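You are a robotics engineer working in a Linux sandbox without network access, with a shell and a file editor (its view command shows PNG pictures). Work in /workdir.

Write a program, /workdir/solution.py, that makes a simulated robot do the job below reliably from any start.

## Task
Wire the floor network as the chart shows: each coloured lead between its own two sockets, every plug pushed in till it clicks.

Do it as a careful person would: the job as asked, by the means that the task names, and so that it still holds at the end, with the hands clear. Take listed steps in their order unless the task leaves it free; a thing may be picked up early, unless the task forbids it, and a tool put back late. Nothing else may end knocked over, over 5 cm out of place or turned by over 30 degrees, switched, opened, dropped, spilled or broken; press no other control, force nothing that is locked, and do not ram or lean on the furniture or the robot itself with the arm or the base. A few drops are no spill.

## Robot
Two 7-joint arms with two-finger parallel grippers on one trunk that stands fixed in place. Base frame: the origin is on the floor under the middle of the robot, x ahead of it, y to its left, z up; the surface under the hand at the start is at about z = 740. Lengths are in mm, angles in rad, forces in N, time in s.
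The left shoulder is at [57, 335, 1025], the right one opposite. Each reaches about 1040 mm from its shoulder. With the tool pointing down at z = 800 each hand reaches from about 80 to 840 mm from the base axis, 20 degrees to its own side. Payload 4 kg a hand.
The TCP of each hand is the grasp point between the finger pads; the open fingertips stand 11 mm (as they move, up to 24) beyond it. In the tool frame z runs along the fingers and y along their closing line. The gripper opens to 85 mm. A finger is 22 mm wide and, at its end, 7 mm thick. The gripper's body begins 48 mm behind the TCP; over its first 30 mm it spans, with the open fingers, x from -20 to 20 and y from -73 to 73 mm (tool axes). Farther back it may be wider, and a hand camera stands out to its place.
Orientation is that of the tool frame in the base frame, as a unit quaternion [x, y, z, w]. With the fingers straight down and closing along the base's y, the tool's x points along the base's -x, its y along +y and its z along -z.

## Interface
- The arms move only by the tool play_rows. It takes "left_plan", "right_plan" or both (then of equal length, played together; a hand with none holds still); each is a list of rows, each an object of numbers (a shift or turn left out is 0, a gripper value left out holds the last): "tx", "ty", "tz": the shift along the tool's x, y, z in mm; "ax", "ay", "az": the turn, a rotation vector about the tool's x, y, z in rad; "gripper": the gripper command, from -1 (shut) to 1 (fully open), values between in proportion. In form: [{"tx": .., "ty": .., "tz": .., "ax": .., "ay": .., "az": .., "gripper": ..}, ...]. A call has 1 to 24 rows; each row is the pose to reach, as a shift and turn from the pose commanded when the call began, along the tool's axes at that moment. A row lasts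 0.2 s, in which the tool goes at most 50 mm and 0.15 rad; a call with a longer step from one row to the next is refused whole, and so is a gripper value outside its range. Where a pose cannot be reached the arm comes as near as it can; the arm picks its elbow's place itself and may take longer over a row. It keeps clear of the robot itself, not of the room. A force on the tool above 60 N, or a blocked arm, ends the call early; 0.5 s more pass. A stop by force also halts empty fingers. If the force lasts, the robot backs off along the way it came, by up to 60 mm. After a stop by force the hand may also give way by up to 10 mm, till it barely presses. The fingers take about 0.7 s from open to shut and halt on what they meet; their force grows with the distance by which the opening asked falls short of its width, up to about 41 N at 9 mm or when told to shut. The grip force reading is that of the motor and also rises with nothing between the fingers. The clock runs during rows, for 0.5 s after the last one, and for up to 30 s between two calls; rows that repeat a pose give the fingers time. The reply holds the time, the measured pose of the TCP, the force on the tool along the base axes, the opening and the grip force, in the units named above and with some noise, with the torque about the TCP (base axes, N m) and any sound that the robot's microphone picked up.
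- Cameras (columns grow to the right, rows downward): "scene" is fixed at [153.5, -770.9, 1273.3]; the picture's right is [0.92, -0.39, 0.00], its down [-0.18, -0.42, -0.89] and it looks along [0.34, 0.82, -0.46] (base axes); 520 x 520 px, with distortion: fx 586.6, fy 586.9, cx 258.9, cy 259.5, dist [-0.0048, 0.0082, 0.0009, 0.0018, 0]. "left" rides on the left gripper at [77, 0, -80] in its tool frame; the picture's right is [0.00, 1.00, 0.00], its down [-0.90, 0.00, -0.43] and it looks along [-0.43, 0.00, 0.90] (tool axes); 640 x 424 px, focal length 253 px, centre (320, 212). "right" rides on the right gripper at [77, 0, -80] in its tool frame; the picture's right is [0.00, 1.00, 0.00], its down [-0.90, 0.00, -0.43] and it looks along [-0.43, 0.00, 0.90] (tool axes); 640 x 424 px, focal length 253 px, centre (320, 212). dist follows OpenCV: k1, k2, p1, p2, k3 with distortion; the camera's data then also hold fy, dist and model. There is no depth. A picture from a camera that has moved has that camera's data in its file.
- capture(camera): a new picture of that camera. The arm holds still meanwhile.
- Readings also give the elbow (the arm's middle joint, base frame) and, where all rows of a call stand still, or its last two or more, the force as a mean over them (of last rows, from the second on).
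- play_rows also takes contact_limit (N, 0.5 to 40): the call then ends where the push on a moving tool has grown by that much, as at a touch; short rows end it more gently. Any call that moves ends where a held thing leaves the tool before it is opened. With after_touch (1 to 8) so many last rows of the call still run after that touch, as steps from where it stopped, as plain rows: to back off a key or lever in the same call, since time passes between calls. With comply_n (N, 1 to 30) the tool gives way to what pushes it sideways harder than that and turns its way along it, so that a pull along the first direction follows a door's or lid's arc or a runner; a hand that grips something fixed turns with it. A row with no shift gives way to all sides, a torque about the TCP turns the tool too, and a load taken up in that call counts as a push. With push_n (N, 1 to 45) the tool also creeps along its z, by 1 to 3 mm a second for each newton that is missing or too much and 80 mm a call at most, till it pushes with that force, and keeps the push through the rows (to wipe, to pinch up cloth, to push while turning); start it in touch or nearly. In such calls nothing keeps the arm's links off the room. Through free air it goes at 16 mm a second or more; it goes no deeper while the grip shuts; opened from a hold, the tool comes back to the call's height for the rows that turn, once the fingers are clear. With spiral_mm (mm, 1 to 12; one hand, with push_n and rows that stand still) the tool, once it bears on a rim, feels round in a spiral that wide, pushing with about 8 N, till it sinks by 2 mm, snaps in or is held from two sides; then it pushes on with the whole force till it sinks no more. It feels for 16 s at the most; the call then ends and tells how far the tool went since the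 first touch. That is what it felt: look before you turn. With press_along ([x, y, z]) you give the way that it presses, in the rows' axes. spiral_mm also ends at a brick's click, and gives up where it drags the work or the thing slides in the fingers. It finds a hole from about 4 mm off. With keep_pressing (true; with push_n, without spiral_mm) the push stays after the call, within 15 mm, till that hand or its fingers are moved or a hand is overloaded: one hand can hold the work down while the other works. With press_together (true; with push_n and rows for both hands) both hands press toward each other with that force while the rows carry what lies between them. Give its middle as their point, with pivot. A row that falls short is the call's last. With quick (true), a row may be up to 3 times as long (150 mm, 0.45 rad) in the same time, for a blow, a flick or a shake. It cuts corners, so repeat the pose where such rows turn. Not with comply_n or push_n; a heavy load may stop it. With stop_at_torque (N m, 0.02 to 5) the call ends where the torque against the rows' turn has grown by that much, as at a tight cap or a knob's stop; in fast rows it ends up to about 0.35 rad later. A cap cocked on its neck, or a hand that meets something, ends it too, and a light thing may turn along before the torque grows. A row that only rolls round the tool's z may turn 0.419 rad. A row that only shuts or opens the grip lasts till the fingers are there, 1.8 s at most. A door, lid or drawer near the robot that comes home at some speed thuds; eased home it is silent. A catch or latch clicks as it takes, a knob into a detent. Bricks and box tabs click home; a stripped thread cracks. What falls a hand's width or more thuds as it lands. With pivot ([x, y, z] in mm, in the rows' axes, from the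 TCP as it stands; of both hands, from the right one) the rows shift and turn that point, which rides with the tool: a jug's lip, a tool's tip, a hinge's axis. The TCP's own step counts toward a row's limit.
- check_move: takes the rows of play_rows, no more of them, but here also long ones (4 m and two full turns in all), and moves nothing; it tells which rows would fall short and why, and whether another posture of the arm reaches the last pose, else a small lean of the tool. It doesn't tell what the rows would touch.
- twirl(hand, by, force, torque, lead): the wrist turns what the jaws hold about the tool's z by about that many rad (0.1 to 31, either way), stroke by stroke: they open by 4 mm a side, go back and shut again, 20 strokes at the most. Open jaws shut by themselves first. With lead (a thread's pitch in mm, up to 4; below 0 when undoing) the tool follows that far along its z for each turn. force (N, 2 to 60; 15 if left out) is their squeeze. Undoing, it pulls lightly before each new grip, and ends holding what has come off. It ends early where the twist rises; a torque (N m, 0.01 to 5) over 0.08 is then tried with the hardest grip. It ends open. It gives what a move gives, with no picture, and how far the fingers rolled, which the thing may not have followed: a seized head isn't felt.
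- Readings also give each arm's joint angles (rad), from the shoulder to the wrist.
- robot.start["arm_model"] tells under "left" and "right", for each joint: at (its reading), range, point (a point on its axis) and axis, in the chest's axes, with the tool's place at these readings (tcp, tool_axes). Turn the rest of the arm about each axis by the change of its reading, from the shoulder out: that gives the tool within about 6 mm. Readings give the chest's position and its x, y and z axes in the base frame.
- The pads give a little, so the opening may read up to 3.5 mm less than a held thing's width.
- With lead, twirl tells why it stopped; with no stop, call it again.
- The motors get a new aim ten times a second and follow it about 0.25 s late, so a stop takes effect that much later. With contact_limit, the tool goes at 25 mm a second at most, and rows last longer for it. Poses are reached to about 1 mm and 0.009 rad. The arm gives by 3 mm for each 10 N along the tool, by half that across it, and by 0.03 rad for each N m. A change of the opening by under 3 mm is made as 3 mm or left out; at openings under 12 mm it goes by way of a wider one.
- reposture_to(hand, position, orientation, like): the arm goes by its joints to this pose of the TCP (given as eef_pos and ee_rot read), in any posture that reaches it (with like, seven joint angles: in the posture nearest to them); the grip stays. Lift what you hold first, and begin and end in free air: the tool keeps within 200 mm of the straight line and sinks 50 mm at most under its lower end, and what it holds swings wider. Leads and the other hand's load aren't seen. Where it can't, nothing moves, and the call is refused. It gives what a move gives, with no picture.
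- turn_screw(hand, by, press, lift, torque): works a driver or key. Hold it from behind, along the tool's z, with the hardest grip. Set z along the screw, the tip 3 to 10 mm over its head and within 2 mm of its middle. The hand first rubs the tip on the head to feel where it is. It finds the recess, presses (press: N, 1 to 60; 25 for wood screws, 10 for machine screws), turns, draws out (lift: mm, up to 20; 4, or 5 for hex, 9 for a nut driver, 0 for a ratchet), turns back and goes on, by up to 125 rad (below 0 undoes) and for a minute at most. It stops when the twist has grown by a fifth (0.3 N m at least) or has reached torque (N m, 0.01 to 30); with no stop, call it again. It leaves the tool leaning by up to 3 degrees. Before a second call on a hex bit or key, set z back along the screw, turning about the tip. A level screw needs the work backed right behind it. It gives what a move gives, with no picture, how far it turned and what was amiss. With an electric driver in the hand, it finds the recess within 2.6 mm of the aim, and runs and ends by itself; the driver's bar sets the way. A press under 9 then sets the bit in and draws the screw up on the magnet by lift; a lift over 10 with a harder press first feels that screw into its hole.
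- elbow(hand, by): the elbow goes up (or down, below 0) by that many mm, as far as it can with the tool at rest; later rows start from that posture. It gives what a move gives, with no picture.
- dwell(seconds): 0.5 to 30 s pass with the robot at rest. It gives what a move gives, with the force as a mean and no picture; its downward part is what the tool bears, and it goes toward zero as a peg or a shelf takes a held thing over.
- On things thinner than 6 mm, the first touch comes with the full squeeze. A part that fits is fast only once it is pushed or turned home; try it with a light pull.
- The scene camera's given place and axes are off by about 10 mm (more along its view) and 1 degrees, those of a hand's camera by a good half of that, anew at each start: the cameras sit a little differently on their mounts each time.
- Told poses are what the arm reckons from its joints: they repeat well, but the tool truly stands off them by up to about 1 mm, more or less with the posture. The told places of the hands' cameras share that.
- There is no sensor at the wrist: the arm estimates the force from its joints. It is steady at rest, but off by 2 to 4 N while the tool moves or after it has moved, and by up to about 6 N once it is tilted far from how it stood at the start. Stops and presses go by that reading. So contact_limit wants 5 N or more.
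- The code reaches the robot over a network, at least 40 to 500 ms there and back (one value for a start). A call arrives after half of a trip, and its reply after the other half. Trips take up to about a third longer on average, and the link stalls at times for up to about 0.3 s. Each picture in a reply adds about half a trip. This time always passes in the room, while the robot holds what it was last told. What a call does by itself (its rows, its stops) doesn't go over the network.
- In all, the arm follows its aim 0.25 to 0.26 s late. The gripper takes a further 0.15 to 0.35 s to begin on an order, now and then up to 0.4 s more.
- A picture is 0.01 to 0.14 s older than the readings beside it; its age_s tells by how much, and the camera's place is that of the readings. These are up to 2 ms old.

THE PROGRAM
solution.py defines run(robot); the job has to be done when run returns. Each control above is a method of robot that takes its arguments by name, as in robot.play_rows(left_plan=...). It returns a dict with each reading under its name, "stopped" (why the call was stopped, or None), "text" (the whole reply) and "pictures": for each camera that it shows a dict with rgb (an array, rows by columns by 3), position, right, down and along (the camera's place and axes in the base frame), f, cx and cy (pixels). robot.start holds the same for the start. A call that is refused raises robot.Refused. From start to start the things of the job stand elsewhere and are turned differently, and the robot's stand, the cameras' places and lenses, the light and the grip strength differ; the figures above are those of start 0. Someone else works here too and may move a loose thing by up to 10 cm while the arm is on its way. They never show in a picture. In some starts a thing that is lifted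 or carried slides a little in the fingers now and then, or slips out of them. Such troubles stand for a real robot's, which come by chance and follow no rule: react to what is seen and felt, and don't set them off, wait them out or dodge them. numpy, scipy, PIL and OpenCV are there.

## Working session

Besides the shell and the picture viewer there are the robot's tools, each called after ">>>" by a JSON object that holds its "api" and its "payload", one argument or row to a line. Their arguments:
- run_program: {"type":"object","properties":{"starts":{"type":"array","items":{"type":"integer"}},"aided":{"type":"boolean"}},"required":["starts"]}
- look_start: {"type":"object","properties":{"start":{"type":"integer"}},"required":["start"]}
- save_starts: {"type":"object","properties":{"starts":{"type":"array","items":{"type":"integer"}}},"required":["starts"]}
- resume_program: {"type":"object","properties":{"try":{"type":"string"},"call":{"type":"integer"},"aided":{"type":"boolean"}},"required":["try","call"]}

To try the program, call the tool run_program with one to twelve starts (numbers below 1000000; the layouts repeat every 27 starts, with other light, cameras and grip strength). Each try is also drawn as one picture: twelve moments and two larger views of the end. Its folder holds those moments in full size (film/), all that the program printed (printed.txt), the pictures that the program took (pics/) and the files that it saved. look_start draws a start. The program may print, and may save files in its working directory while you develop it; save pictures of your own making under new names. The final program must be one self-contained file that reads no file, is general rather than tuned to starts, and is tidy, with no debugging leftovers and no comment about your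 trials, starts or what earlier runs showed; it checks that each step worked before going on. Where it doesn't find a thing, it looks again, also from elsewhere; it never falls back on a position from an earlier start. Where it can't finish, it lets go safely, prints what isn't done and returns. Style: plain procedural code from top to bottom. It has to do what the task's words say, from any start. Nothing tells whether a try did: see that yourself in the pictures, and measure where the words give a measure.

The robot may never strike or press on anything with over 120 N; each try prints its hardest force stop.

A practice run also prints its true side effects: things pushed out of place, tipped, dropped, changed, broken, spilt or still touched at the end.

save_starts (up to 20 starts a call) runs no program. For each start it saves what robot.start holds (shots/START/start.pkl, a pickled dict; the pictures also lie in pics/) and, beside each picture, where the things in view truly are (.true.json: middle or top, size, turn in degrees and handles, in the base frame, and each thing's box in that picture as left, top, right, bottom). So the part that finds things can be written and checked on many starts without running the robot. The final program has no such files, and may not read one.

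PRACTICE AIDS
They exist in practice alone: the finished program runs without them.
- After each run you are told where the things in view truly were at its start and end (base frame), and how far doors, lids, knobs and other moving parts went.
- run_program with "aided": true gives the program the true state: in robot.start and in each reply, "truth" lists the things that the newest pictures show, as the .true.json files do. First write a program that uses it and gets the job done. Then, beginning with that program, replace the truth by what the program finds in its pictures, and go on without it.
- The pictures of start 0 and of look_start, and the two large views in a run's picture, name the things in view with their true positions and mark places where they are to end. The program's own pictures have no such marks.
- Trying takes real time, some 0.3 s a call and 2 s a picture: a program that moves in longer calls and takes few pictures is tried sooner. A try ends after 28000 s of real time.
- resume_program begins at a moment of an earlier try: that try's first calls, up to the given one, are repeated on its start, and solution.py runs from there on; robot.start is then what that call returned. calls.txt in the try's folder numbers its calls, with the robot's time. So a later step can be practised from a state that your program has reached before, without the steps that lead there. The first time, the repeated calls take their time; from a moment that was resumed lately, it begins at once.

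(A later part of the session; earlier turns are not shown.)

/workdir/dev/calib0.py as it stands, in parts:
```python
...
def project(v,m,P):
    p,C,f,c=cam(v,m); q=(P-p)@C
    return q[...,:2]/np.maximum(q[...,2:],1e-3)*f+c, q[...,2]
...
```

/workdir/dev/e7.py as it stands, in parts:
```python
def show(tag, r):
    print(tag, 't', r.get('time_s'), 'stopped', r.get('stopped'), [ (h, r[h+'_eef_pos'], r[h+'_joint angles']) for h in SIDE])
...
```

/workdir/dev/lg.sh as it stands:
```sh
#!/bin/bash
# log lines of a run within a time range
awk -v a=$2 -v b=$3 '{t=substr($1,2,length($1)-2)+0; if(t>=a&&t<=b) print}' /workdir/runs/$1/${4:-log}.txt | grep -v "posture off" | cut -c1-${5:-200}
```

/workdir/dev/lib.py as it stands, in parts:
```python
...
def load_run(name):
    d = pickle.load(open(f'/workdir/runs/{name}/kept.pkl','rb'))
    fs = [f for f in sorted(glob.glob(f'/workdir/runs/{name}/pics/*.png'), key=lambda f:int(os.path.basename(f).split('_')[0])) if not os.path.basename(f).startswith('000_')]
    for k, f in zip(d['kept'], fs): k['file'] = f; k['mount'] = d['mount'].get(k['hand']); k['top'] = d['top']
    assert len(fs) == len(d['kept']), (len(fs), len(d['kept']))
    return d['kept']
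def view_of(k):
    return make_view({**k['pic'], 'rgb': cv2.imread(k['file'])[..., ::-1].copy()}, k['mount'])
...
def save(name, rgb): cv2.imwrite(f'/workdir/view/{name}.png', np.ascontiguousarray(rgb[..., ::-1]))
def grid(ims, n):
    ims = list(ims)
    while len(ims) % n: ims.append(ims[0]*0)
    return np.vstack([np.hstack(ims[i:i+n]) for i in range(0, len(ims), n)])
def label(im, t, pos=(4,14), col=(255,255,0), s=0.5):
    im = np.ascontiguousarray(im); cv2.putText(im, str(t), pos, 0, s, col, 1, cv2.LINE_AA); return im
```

View /workdir/view/a.png

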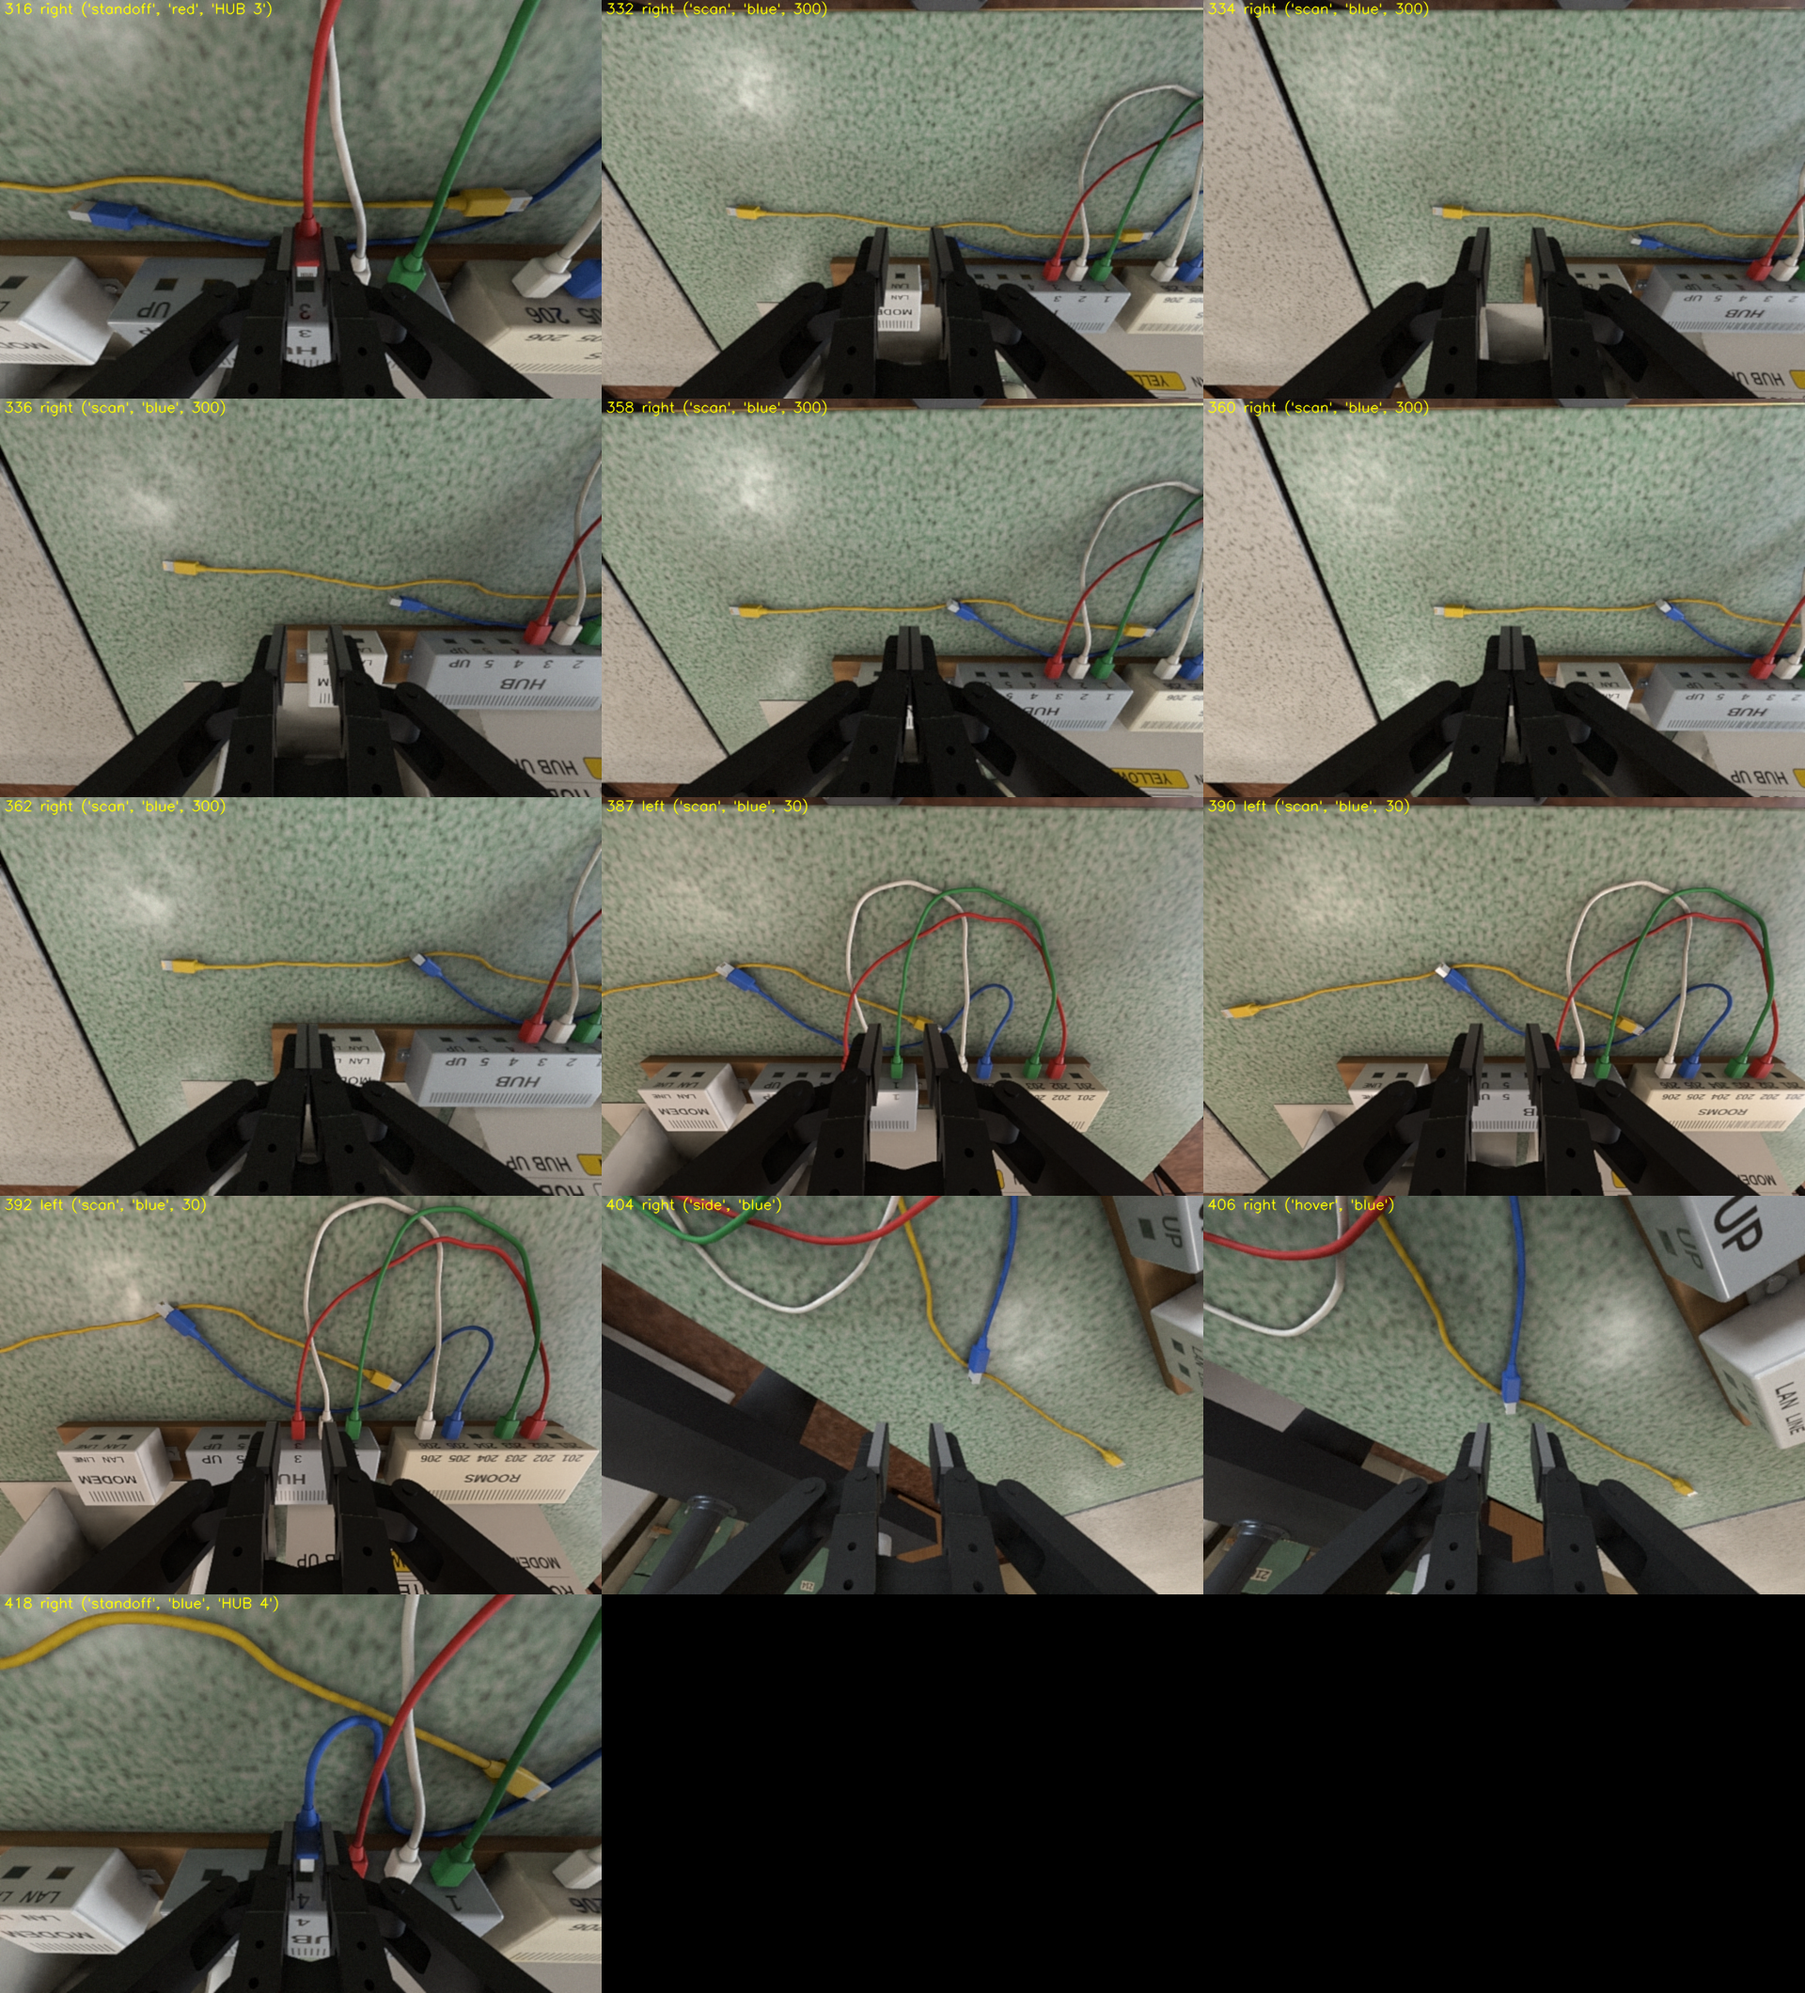

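```bash
cd /workdir && cat > dev/zoom.py <<'EOF'
exec(open('/workdir/dev/lib.py').read())
ks = load_run('018_start15')
ims=[]
for k in ks:
    t=k['reading']['time_s']
    if k['tag'][0] in ('side','hover','standoff') and (290<t<560):
        v=view_of(k); col=k['tag'][1]
        for c in {col,'blue'} if t<320 and k['tag'][0]=='standoff' else [col]:
            ts=[x for x in k['truth'] if x['name']==c+' plug']
            x=min(ts,key=lambda x:np.linalg.norm(np.array(x['centre'])-v['p']) + (1000 if x['centre'][2]>775 and c!=col else 0))
            px=project(v,np.array(x['centre'],float))
            im=cv2.getRectSubPix(v['rgb'],(96,96),tuple(map(float,px)))
            ims.append(label(cv2.resize(im,None,fx=4,fy=4,interpolation=cv2.INTER_CUBIC),f"{t:.0f} {k['tag'][0]} {c}"))
            print(round(t), k['tag'][0], {a:b for a,b in x.items() if a not in('box',)})
save('a',grid(ims,4))
EOF
python dev/zoom.py
```

```text
304 side {'name': 'red plug', 'centre': [449.0, -30.0, 747.0], 'size': [14.0, 14.0, 49.0], 'yaw': -155.0, 'tilt': 90, 'foot_top_z': [740.0, 753.0]}
306 hover {'name': 'red plug', 'centre': [449.0, -30.0, 747.0], 'size': [14.0, 14.0, 49.0], 'yaw': -155.0, 'tilt': 90, 'foot_top_z': [740.0, 753.0]}
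316 standoff {'name': 'blue plug', 'centre': [612.0, -39.0, 747.0], 'size': [14.0, 14.0, 49.0], 'yaw': -129.0, 'tilt': 90, 'foot_top_z': [740.0, 754.0]}
316 standoff {'name': 'red plug', 'centre': [595.0, 100.0, 781.0], 'size': [14.0, 14.0, 49.0], 'yaw': -87.0, 'tilt': 90, 'foot_top_z': [774.0, 788.0]}
404 side {'name': 'blue plug', 'centre': [613.0, 282.0, 782.0], 'size': [14.0, 14.0, 49.0], 'yaw': -87.0, 'tilt': 90, 'foot_top_z': [775.0, 789.0]}
406 hover {'name': 'blue plug', 'centre': [516.0, -34.0, 750.0], 'size': [14.0, 14.0, 49.0], 'yaw': 159.0, 'tilt': 95, 'foot_top_z': [739.0, 760.0]}
418 standoff {'name': 'blue plug', 'centre': [596.0, 69.0, 782.0], 'size': [14.0, 14.0, 49.0], 'yaw': 3.0, 'tilt': 92, 'foot_top_z': [774.0, 790.0]}
497 side {'name': 'blue plug', 'centre': [512.0, -32.0, 750.0], 'size': [14.0, 14.0, 49.0], 'yaw': -11.0, 'tilt': 93, 'foot_top_z': [739.0, 761.0]}
499 hover {'name': 'blue plug', 'centre': [512.0, -32.0, 750.0], 'size': [14.0, 14.0, 49.0], 'yaw': -11.0, 'tilt': 93, 'foot_top_z': [739.0, 761.0]}
510 standoff {'name': 'blue plug', 'centre': [597.0, 68.0, 781.0], 'size': [14.0, 14.0, 49.0], 'yaw': 123.0, 'tilt': 89, 'foot_top_z': [773.0, 789.0]}
```

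View /workdir/view/a.png

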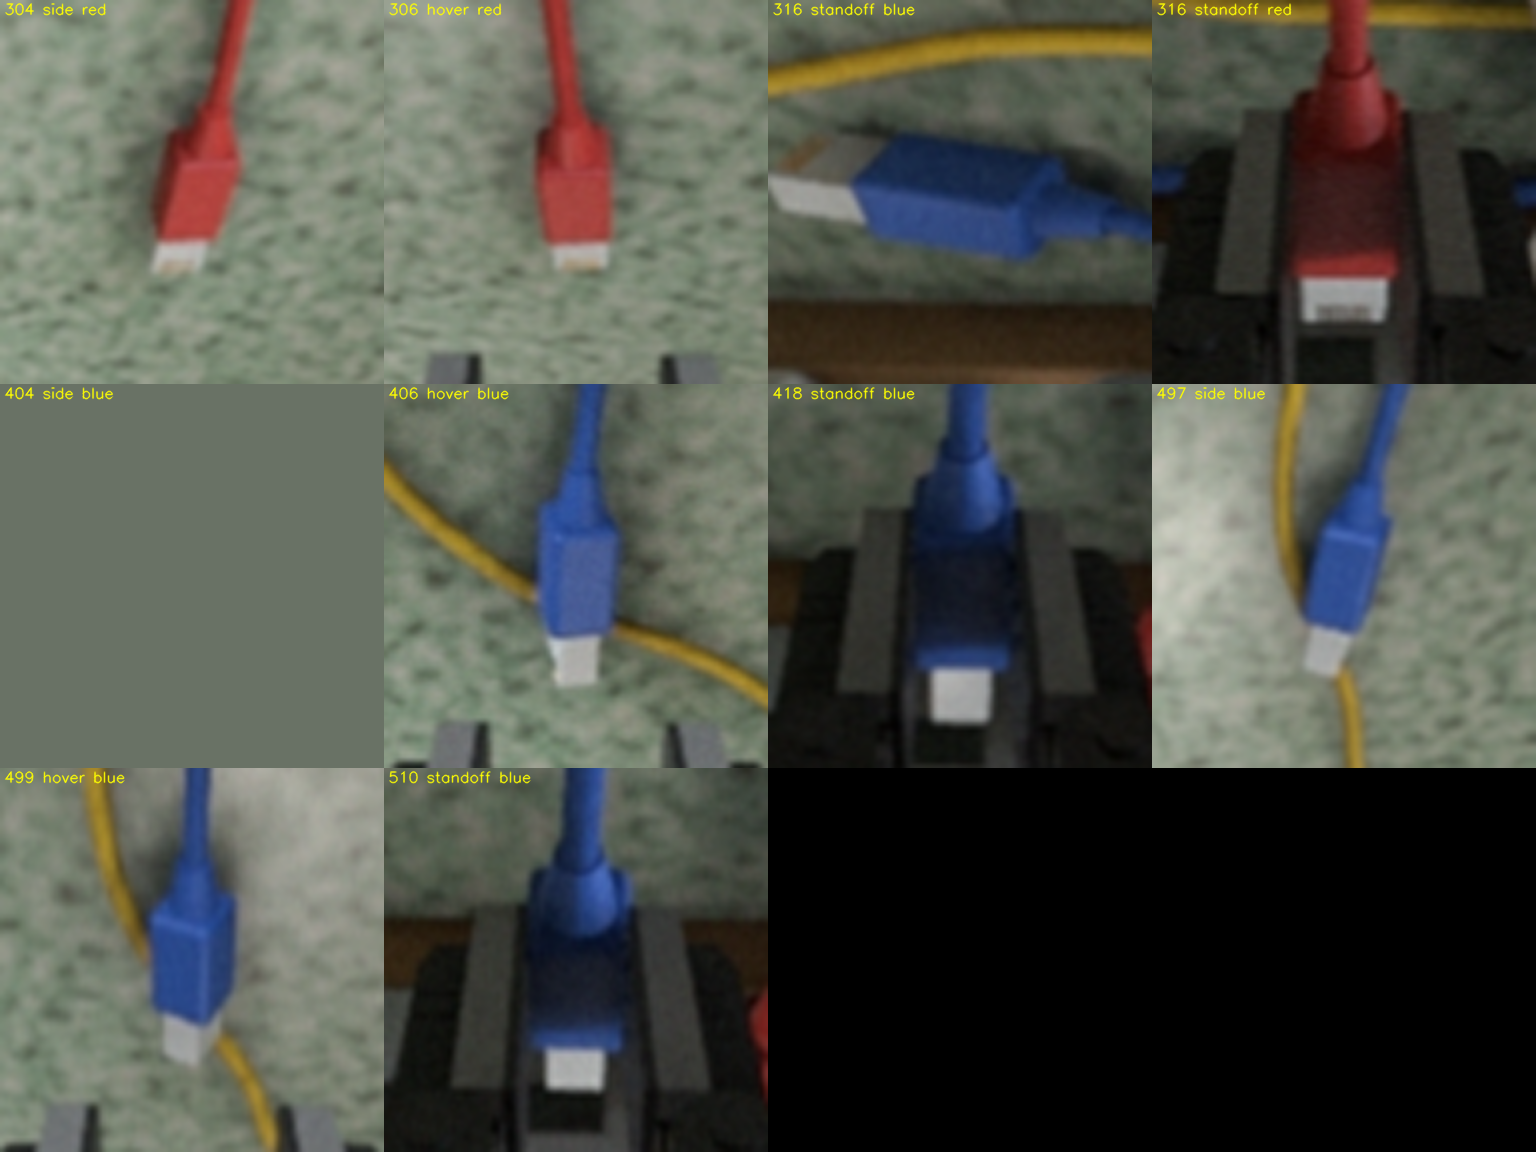

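```bash
cd /workdir && dev/lg.sh 018_start20 255 410 log 170; dev/lg.sh 018_start20 294 337 moves 230 | cut -c1-230; dev/lg.sh 018_start20 540 590 log 170
```

```text
[258] standoff w 14.3 tip err [0.9, 0.0, -0.6] tilt 2
[262] enter 0 [0.6, -8.8, -0.5] F [-11.0, -0.0, 3.0] w 14.3
[264] HEARD snap
[264] press 26 [0. 0.] [0.5, -14.1, -0.5] F [-26.0, -0.0, 7.0] w 14.3
[267] eased [0.7, -14.1, -0.4] F [-2.0, -4.0, -0.0] w 14.3
[283] scan green [252.0, 111.0, 10.0] -85 fit 0.92 0.92 err [-1.1, 0.7, 3.3, 1, -3]
[283] === green -1 [253.0, 111.0, 10.0] crowd 0.0 100.09 {'hand': 'right', 'swivel': 0.5, 'flipped': False, 'cost': 0.44, 'pitch': 0.25}
[292] close green [252.0, 111.0, 7.0] -86 fit 0.92 [0.93, 0.92, -0.2, 0.01, 0.06] err [-0.6, 0.9, 0.3, 0, -2]
[297] short by 1.17
[298] STOPPED stopped in row 1 (right hand): the force on the tool passed its limit at 60 N (the readings are from after the stop); the commanded pose is now the measured
[298] grasped w 15.0 tip err [-6.1, 0.0, 6.5] tilt 0
[302] standoff w 14.7 tip err [-27.8, 0.0, 5.7] tilt 0
[307] enter 0 [-1.1, -16.6, -0.6] F [-12.0, -3.0, 4.0] w 15.0
[309] press 26 [0. 0.] [-1.3, -16.5, -1.0] F [-26.0, -7.0, 6.0] w 15.7
[312] press 42 [0. 0.] [-0.7, -16.6, -2.0] F [-38.0, -10.0, 11.0] w 14.0
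[315] press 26 [0.   0.15] [-0.3, -16.4, -4.2] F [-27.0, -8.0, 3.0] w 12.9
[318] press 42 [0.   0.15] [-1.5, -15.8, -5.1] F [-37.0, -2.0, 4.0] w 16.1
[320] press 26 [ 0.   -0.15] [-11.9, -17.2, -2.5] F [-33.0, -1.0, 9.0] w 15.7
[323] STOPPED stopped in row 8 (right hand): the arm was blocked (hand on something outside); the commanded pose is now the measured one
[323] press 42 [ 0.   -0.15] [-12.3, -16.8, -3.1] F [-4.0, -1.0, 2.0] w 15.0
[325] press 26 [0.12 0.  ] [-15.6, -16.3, -7.5] F [-25.0, -4.0, 6.0] w 15.0
[328] press 42 [0.12 0.  ] [-15.7, -16.4, -7.8] F [-40.0, -5.0, 10.0] w 15.7
[330] press 26 [-0.12  0.  ] [-17.5, -16.4, -9.1] F [-26.0, -3.0, 5.0] w 11.9
[332] press 42 [-0.12  0.  ] [-17.2, -16.3, -9.7] F [-38.0, -0.0, 8.0] w 11.9
[335] eased [-13.6, -16.2, -8.2] F [-3.0, -1.0, 1.0] w 14.7
[335] NOT HOME True
[358] scan green [255.0, 112.0, 11.0] -87 fit 0.92 0.92 err [-0.3, 0.5, 3.5, 0, -2]
[358] === green -1 [256.0, 112.0, 10.0] crowd 0.37 118.29 {'hand': 'right', 'swivel': 0.5, 'flipped': False, 'cost': 0.44, 'pitch': 0.25}
[368] close green [255.0, 111.0, 7.0] -87 fit 0.91 [0.92, 0.91, 0.3, -0.04, 0.05] err [0.1, 0.9, 0.2, 0, -1]
[372] short by 0.82
[374] grasped w 14.7 tip err [-1.4, 0.0, -0.7] tilt 1
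[380] standoff w 14.7 tip err [-0.4, 0.0, -1.6] tilt 1
[385] enter 0 [-2.9, 1.1, -1.3] F [-12.0, -2.0, 2.0] w 14.7
[396] enter 4 [1.6, -1.1, -2.6] F [0.0, 1.0, -1.0] w 14.7
[404] enter 8 [1.2, -6.6, -2.7] F [0.0, 1.0, -0.0] w 14.7
[408] HEARD snap
[408] press 26 [0. 0.] [1.1, -11.9, -3.0] F [-26.0, -9.0, 9.0] w 14.3
[410] eased [1.1, -11.9, -2.9] F [-4.0, -1.0, 2.0] w 14.3
[295] play right 3 {} [512.3, -173.1, 791.6] F [1.4, 0.1, -0.5] w 22.8 q [0.2, 0.8, -0.5, 1.6, 0.7, 1.0, 0.6] None None
[297] play right 7 {'contact_limit': 8} [513.3, -177.8, 767.8] F [0.3, 0.9, -0.3] w 22.8 q [0.2, 0.9, -0.5, 1.6, 0.7, 1.0, 0.6] None None
[298] play right 3 {} [514.4, -175.7, 774.2] F [-10.1, -0.8, 2.5] w 15.0 q [0.2, 0.9, -0.5, 1.6, 0.7, 1.0, 0.6] stopped in row 1 (right hand): the force on the tool passed its limit at 60 N (the readings are from after the stop); 
[302] play right 18 {} [584.4, 97.7, 801.1] F [0.7, 0.5, -0.1] w 14.7 q [0.5, 1.1, -0.8, 1.1, 1.0, 1.1, 1.8] None None
[305] play right 4 {} [598.2, 98.1, 802.9] F [-0.2, 1.6, -0.4] w 14.7 q [0.5, 1.1, -0.8, 1.0, 1.0, 1.1, 1.9] None None
[307] play right 8 {'push_n': 12} [618.0, 98.7, 803.0] F [-12.4, -3.3, 4.1] w 15.0 q [0.5, 1.2, -0.8, 0.9, 1.0, 1.2, 1.9] None None
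[309] play right 8 {'push_n': 26} [618.3, 99.1, 803.2] F [-26.2, -7.0, 6.4] w 15.7 q [0.5, 1.2, -0.8, 0.9, 1.0, 1.2, 2.0] None None
[312] play right 8 {'push_n': 42} [619.4, 98.5, 803.7] F [-38.2, -10.2, 11.0] w 14.0 q [0.5, 1.2, -0.8, 0.8, 0.9, 1.3, 2.0] None None
[315] play right 8 {'push_n': 26} [622.0, 98.0, 804.9] F [-26.7, -8.3, 3.4] w 12.9 q [0.5, 1.3, -0.8, 0.6, 0.8, 1.4, 2.2] None None
[318] play right 8 {'push_n': 42} [622.9, 99.5, 805.4] F [-37.3, -1.5, 3.6] w 16.1 q [0.5, 1.3, -0.8, 0.4, 0.8, 1.5, 2.3] None None
[320] play right 8 {'push_n': 26} [616.9, 108.8, 797.3] F [-33.1, -0.9, 8.9] w 15.7 q [0.5, 1.1, -0.7, 1.1, 1.0, 1.0, 1.8] None None
[323] play right 8 {'push_n': 42} [617.4, 109.8, 798.4] F [-3.7, -0.6, 2.4] w 15.0 q [0.5, 1.1, -0.7, 1.0, 1.0, 1.1, 1.8] stopped in row 8 (right hand): the arm was blocked (hand on something outside); the commanded pose is now th
[325] play right 8 {'push_n': 26} [621.0, 109.9, 799.9] F [-24.8, -4.4, 5.9] w 15.0 q [0.4, 1.2, -0.8, 0.9, 0.8, 1.1, 2.1] None None
[328] play right 8 {'push_n': 42} [621.9, 110.1, 800.5] F [-40.0, -5.1, 10.0] w 15.7 q [0.4, 1.2, -0.8, 0.8, 0.8, 1.2, 2.1] None None
[330] play right 8 {'push_n': 26} [621.5, 118.3, 798.3] F [-26.4, -2.7, 5.0] w 11.9 q [0.6, 1.3, -0.7, 0.4, 0.9, 1.5, 2.2] None None
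[332] play right 8 {'push_n': 42} [622.4, 118.1, 798.8] F [-38.4, -0.5, 7.7] w 11.9 q [0.7, 1.4, -0.7, 0.2, 0.9, 1.6, 2.3] None None
[335] play right 8 {'push_n': 3} [620.3, 114.5, 798.1] F [-3.0, -1.1, 0.7] w 14.7 q [0.6, 1.3, -0.7, 0.5, 0.9, 1.4, 2.1] None None
[545] scan yellow NONE 300.0
[553] scan yellow NONE 430.0
[563] scan yellow [-59.0, 296.0, 6.0] 145 fit 0.91 0.91 err [1.3, 1.4, -0.7, -90, -2]
[578] scan yellow [-59.0, 295.0, 8.0] 140 fit 0.93 0.93 err [1.0, 2.3, 1.3, -95, 2]
[586] scan yellow NONE -400.0
[586] === yellow -1 [-59.0, 295.0, 8.0] crowd 0.0 1.07 []
[586] SLIDE None
```

```bash
cd /workdir && cat > dev/show.py <<'EOF'
exec(open('/workdir/dev/lib.py').read())
# usage: show.py name RUN:t,t,t [RUN:t,...] -> montage of the pictures nearest to these times
ims=[]
for arg in sys.argv[2:]:
    run_, ts = arg.split(':'); ks = load_run(run_)
    for t in map(float, ts.split(',')):
        k = min(ks, key=lambda k: abs(k['reading']['time_s']-t))
        ims.append(label(cv2.imread(k['file'])[..., ::-1], f"{run_[9:]} {k['reading']['time_s']:.0f} {k['hand']} {k['tag'][:3] if k['tag'][0] in ('scan','standoff','nosnap') else k['tag'][:2]}"))
save(sys.argv[1], grid(ims, 3 if len(ims)>4 else 2))
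EOF
python dev/show.py a 018_start20:293,335,392,545,562,574,955,960,975
```

```text
(no output)
```

View /workdir/view/a.png

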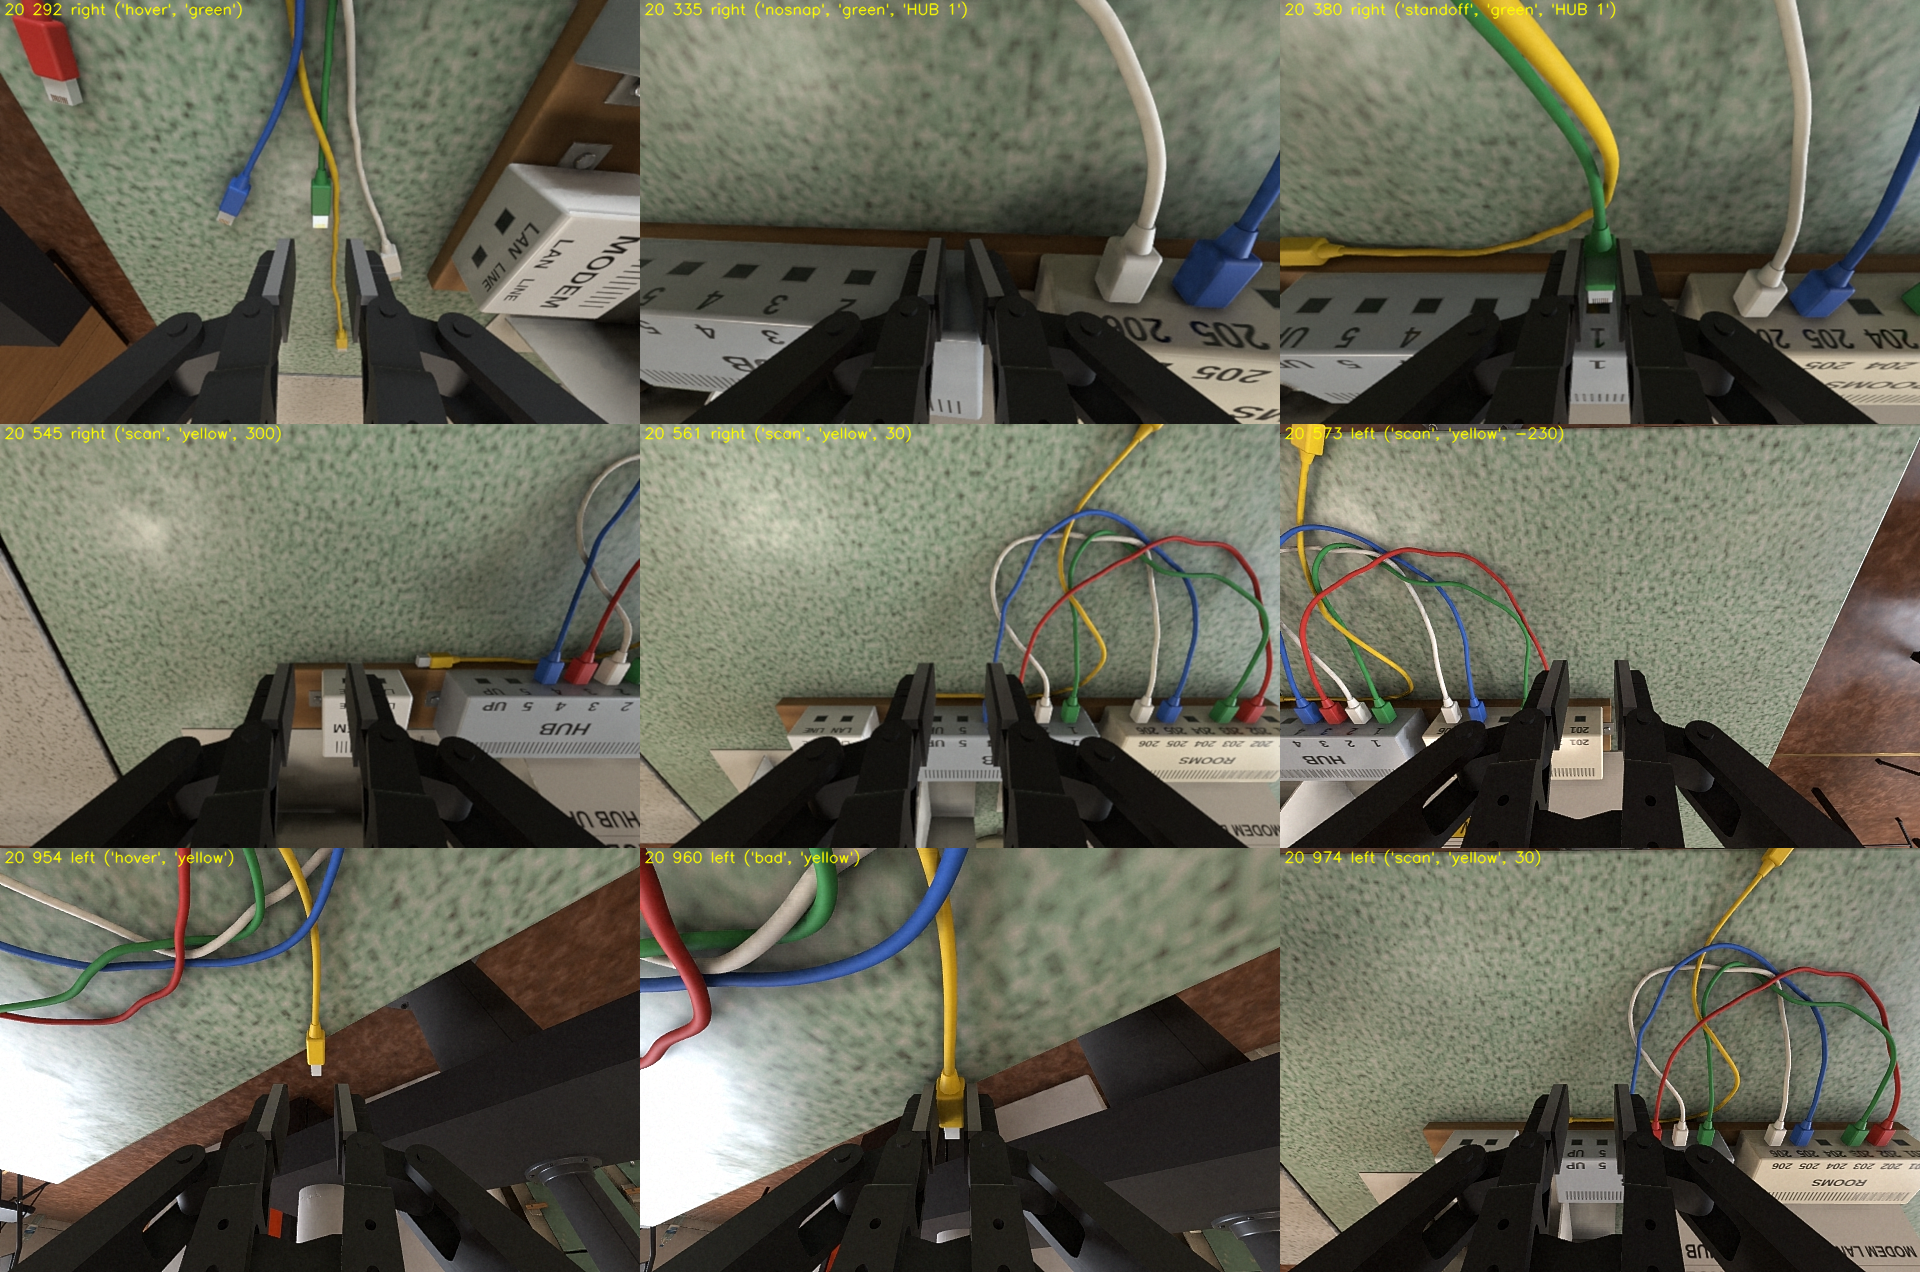

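```bash
cd /workdir && dev/lg.sh 018_start22 400 610 log 130 | grep -v "touched\|^.* SLIDE"; echo; dev/lg.sh 018_start21 280 330 log 150; dev/lg.sh 018_start21 370 440 log 150 ; echo; dev/lg.sh 018_start23 225 300 log 150; dev/lg.sh 018_start23 440 460 moves 200; python dev/show.py a 018_start22:409,430,460,535,588,593 018_start21:290,387 018_start23:263
```

```text
[409] scan blue NONE 300.0
[430] scan blue [169.0, 26.0, 11.0] -107 fit 0.77 0.77 err [-2.5, -0.7, 2.8, -17, 16]
[430] scan blue [120.0, 11.0, 15.0] 69 fit 0.6 0.6 err [-52.2, 14.1, 7.1, 159, -8]
[430] === blue -1 [171.0, 26.0, 11.0] crowd 0.0 24.93 []
[460] scan blue [153.0, 94.0, 10.0] -130 fit 0.8 0.8 err [-3.6, -1.0, -0.3, -2, 16]
[460] === blue -1 [155.0, 94.0, 10.0] crowd 0.0 17.73 []
[486] scan blue [163.0, 65.0, 8.0] -115 fit 0.91 0.91 err [-0.1, -0.5, -0.5, -15, 2]
[486] === blue -1 [165.0, 65.0, 8.0] crowd 5.98 4.61 []
[510] scan blue [155.0, 84.0, 9.0] -124 fit 0.84 0.84 err [-4.0, 0.4, 0.9, -19, 16]
[510] === blue -1 [157.0, 84.0, 9.0] crowd 0.0 0.0 []
[535] scan blue [152.0, 79.0, 8.0] -119 fit 0.92 0.92 err [-0.8, -0.8, 0.2, -18, 0]
[535] === blue -1 [154.0, 79.0, 9.0] crowd 1.17 0.03 {'hand': 'right', 'swivel': 0.5, 'flipped': False, 'cost': 0.28, 'pitch': 0.2
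[561] scan blue [152.0, 73.0, 9.0] -118 fit 0.92 0.92 err [-1.1, -0.8, 0.7, -17, 0]
[561] === blue -1 [154.0, 73.0, 9.0] crowd 0.89 0.05 {'hand': 'right', 'swivel': 0.5, 'flipped': False, 'cost': 0.28, 'pitch': 0.2
[586] close blue [153.0, 72.0, 6.0] -118 fit 0.91 [0.93, 0.91, 1.5, 0.04, 0.03] err [0.4, -0.2, -1.8, -17, 0]
[591] short by 1.17
[593] BAD GRASP 13.6
[597] OUTCOME awkward
[608] scan blue [156.0, 70.0, 8.0] -115 fit 0.91 0.91 err [-1.2, -0.0, -0.4, -16, 0]
[608] === blue -1 [157.0, 70.0, 8.0] crowd 5.62 1.98 {'hand': 'right', 'swivel': 0.5, 'flipped': False, 'cost': 0.3, 'pitch': 0.15

[287] close green [209.0, 253.0, 5.0] -97 fit 0.92 [0.93, 0.92, 0.1, -0.05, 0.06] err [0.3, 0.3, -0.6, 1, 0]
[292] short by 0.33
[294] grasped w 14.9 tip err [-0.0, 0.0, -0.6] tilt 0
[296] STOPPED stopped in row 6 (right hand): the held thing left the tool; the commanded pose is now the measured one
[296] standoff w 0.0 tip err [-2.3, -0.0, 80.8] tilt 0
[296] NOT HOME False
[313] scan green [204.0, 250.0, 6.0] -98 fit 0.92 0.92 err [-0.6, -0.2, 0.4, 1, -4]
[313] === green -1 [204.0, 250.0, 6.0] crowd 0.0 0.13 {'hand': 'left', 'swivel': 0.5, 'flipped': True, 'cost': 0.62, 'pitch': 0.25}
[377] scan white [334.0, 104.0, 6.0] -81 fit 0.95 0.95 err [-0.7, 0.7, 0.3, 1, -6]
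[377] === white -1 [334.0, 103.0, 7.0] crowd 0.0 0.0 {'hand': 'right', 'swivel': 0.5, 'flipped': False, 'cost': 0.48, 'pitch': 0.35}
[387] close white [334.0, 106.0, 12.0] -82 fit 0.61 [] err [-0.5, -1.5, 6.5, 0, -12]
[387] OUTCOME gone
[398] scan white [334.0, 104.0, 6.0] -81 fit 0.95 0.95 err [-0.3, 0.6, 0.5, 1, -6]
[398] === white -1 [335.0, 103.0, 8.0] crowd 0.0 0.0 {'hand': 'right', 'swivel': 0.5, 'flipped': False, 'cost': 0.48, 'pitch': 0.35}
[407] close white [334.0, 107.0, 12.0] -82 fit 0.72 [] err [-1.2, -1.5, 6.3, 0, -10]
[412] short by 0.7
[414] grasped w 14.3 tip err [-1.1, 0.0, 2.0] tilt 0
[417] STOPPED stopped in row 8 (right hand): the held thing left the tool; the commanded pose is now the measured one
[417] standoff w 0.0 tip err [-44.9, 0.0, 80.5] tilt 0
[417] NOT HOME False
[430] scan white [308.0, 77.0, 6.0] -64 fit 0.98 0.98 err [0.0, 0.1, 0.5, 0, -4]
[430] === white -1 [308.0, 75.0, 8.0] crowd 0.0 0.0 {'hand': 'right', 'swivel': 0.5, 'flipped': False, 'cost': 0.48, 'pitch': 0.35}
[440] close white [308.0, 77.0, 5.0] -65 fit 0.96 [0.96, 0.96, 0.7, -0.06, 0.04] err [0.7, 0.3, -0.6, -1, 0]

[227] scan white [338.0, 16.0, 8.0] -87 fit 0.97 0.97 err [1.5, 0.7, 1.1, -3, 1]
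[227] scan white [217.0, 42.0, 6.0] -83 fit 0.52 0.52 err [-121.3, -12.5, -1.4, 1, 8]
[227] === white -1 [339.0, 17.0, 7.0] crowd 0.0 0.0 []
[227] SLIDE ([299.0, 23.0, 28.0], [259.0, 103.0, 28.0])
[240] touched at -0.66
[252] scan white [300.0, 100.0, 7.0] -90 fit 0.94 0.94 err [0.4, 1.4, -0.2, 2, -6]
[252] === white -1 [301.0, 101.0, 6.0] crowd 0.0 0.0 {'hand': 'right', 'swivel': 0.5, 'flipped': True, 'cost': 0.26, 'pitch': 0.25}
[263] close white [300.0, 103.0, 14.0] -92 fit 0.61 [] err [0.2, -1.7, 7.0, 0, -5]
[263] OUTCOME gone
[272] scan white [300.0, 100.0, 8.0] -92 fit 0.94 0.94 err [0.5, 0.9, 0.6, 0, -2]
[272] === white -1 [301.0, 102.0, 7.0] crowd 0.0 0.0 {'hand': 'right', 'swivel': 0.5, 'flipped': True, 'cost': 0.27, 'pitch': 0.25}
[280] close white [300.0, 103.0, 14.0] -92 fit 0.63 [] err [0.4, -1.6, 6.9, 0, -6]
[280] OUTCOME gone
[288] scan white [299.0, 100.0, 7.0] -92 fit 0.94 0.94 err [-0.3, 1.3, -0.2, 0, -2]
[288] === white -1 [300.0, 101.0, 6.0] crowd 0.0 0.0 {'hand': 'right', 'swivel': 0.5, 'flipped': True, 'cost': 0.27, 'pitch': 0.25}
[297] close white [300.0, 101.0, 8.0] -92 fit 0.69 [0.6, 0.69, 5.7, -0.14, -0.83] err [0.8, 0.7, 0.6, 0, 0]
[440] play right 13 {} [446.4, -393.8, 885.2] F [1.6, 1.5, 0.3] w 23.2 q [-0.6, 0.5, -0.8, 2.0, -2.5, -0.9, -2.1] None None
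[441] play right 3 {} [446.2, -393.8, 885.4] F [1.6, 1.7, 0.2] w 23.2 q [-0.6, 0.5, -0.8, 2.0, -2.4, -0.9, -2.1] None None
[442] play right 3 {} [517.1, -386.6, 840.3] F [-0.5, 0.3, 0.4] w 23.2 q [-0.4, 0.7, -0.7, 1.8, -2.4, -1.0, -2.1] None None
[444] play right 3 {} [515.6, -393.6, 792.4] F [0.5, 0.9, 0.1] w 23.2 q [-0.3, 0.8, -0.6, 1.8, -2.2, -0.9, -2.3] None None
[446] play right 7 {'contact_limit': 8} [517.7, -399.9, 767.0] F [1.3, 0.0, 1.9] w 23.2 q [-0.3, 0.8, -0.5, 1.8, -2.2, -0.8, -2.3] None None
[447] play right 3 {} [517.6, -399.9, 767.1] F [1.9, 0.0, 1.5] w 14.5 q [-0.3, 0.8, -0.5, 1.8, -2.2, -0.8, -2.3] None None
[449] play right 4 {} [517.0, -392.8, 820.8] F [3.4, 0.7, -0.5] w 14.5 q [-0.4, 0.7, -0.6, 1.8, -2.3, -0.9, -2.2] None None
[452] play right 14 {'contact_limit': 12} [512.9, -463.6, 820.6] F [1.3, 1.7, -0.5] w 0.0 q [-0.5, 0.7, -0.6, 1.8, -2.3, -0.9, -2.1] stopped in row 4 (right hand): the held thing left the tool; the co
[453] play right 3 {} [512.6, -463.7, 781.6] F [1.3, -0.3, 1.1] w 0.0 q [-0.5, 0.8, -0.5, 1.8, -2.2, -0.8, -2.2] None None
[455] play right 5 {'contact_limit': 8} [512.9, -463.9, 773.7] F [0.9, -0.4, 2.2] w 0.0 q [-0.5, 0.8, -0.5, 1.8, -2.2, -0.8, -2.2] stopped in row 5 (right hand): the force on the tool changed by as mu
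[456] play right 3 {} [512.8, -464.0, 773.7] F [1.1, -0.6, 1.1] w 22.8 q [-0.5, 0.8, -0.5, 1.8, -2.2, -0.8, -2.2] None None
[457] play right 2 {} [512.6, -452.9, 817.4] F [0.7, 0.5, -0.6] w 22.8 q [-0.5, 0.7, -0.6, 1.8, -2.3, -0.9, -2.1] None None
[458] play right 3 {} [512.4, -452.9, 900.4] F [1.5, 0.6, -0.4] w 22.8 q [-0.6, 0.6, -0.7, 1.7, -2.4, -1.1, -2.0] None None
```

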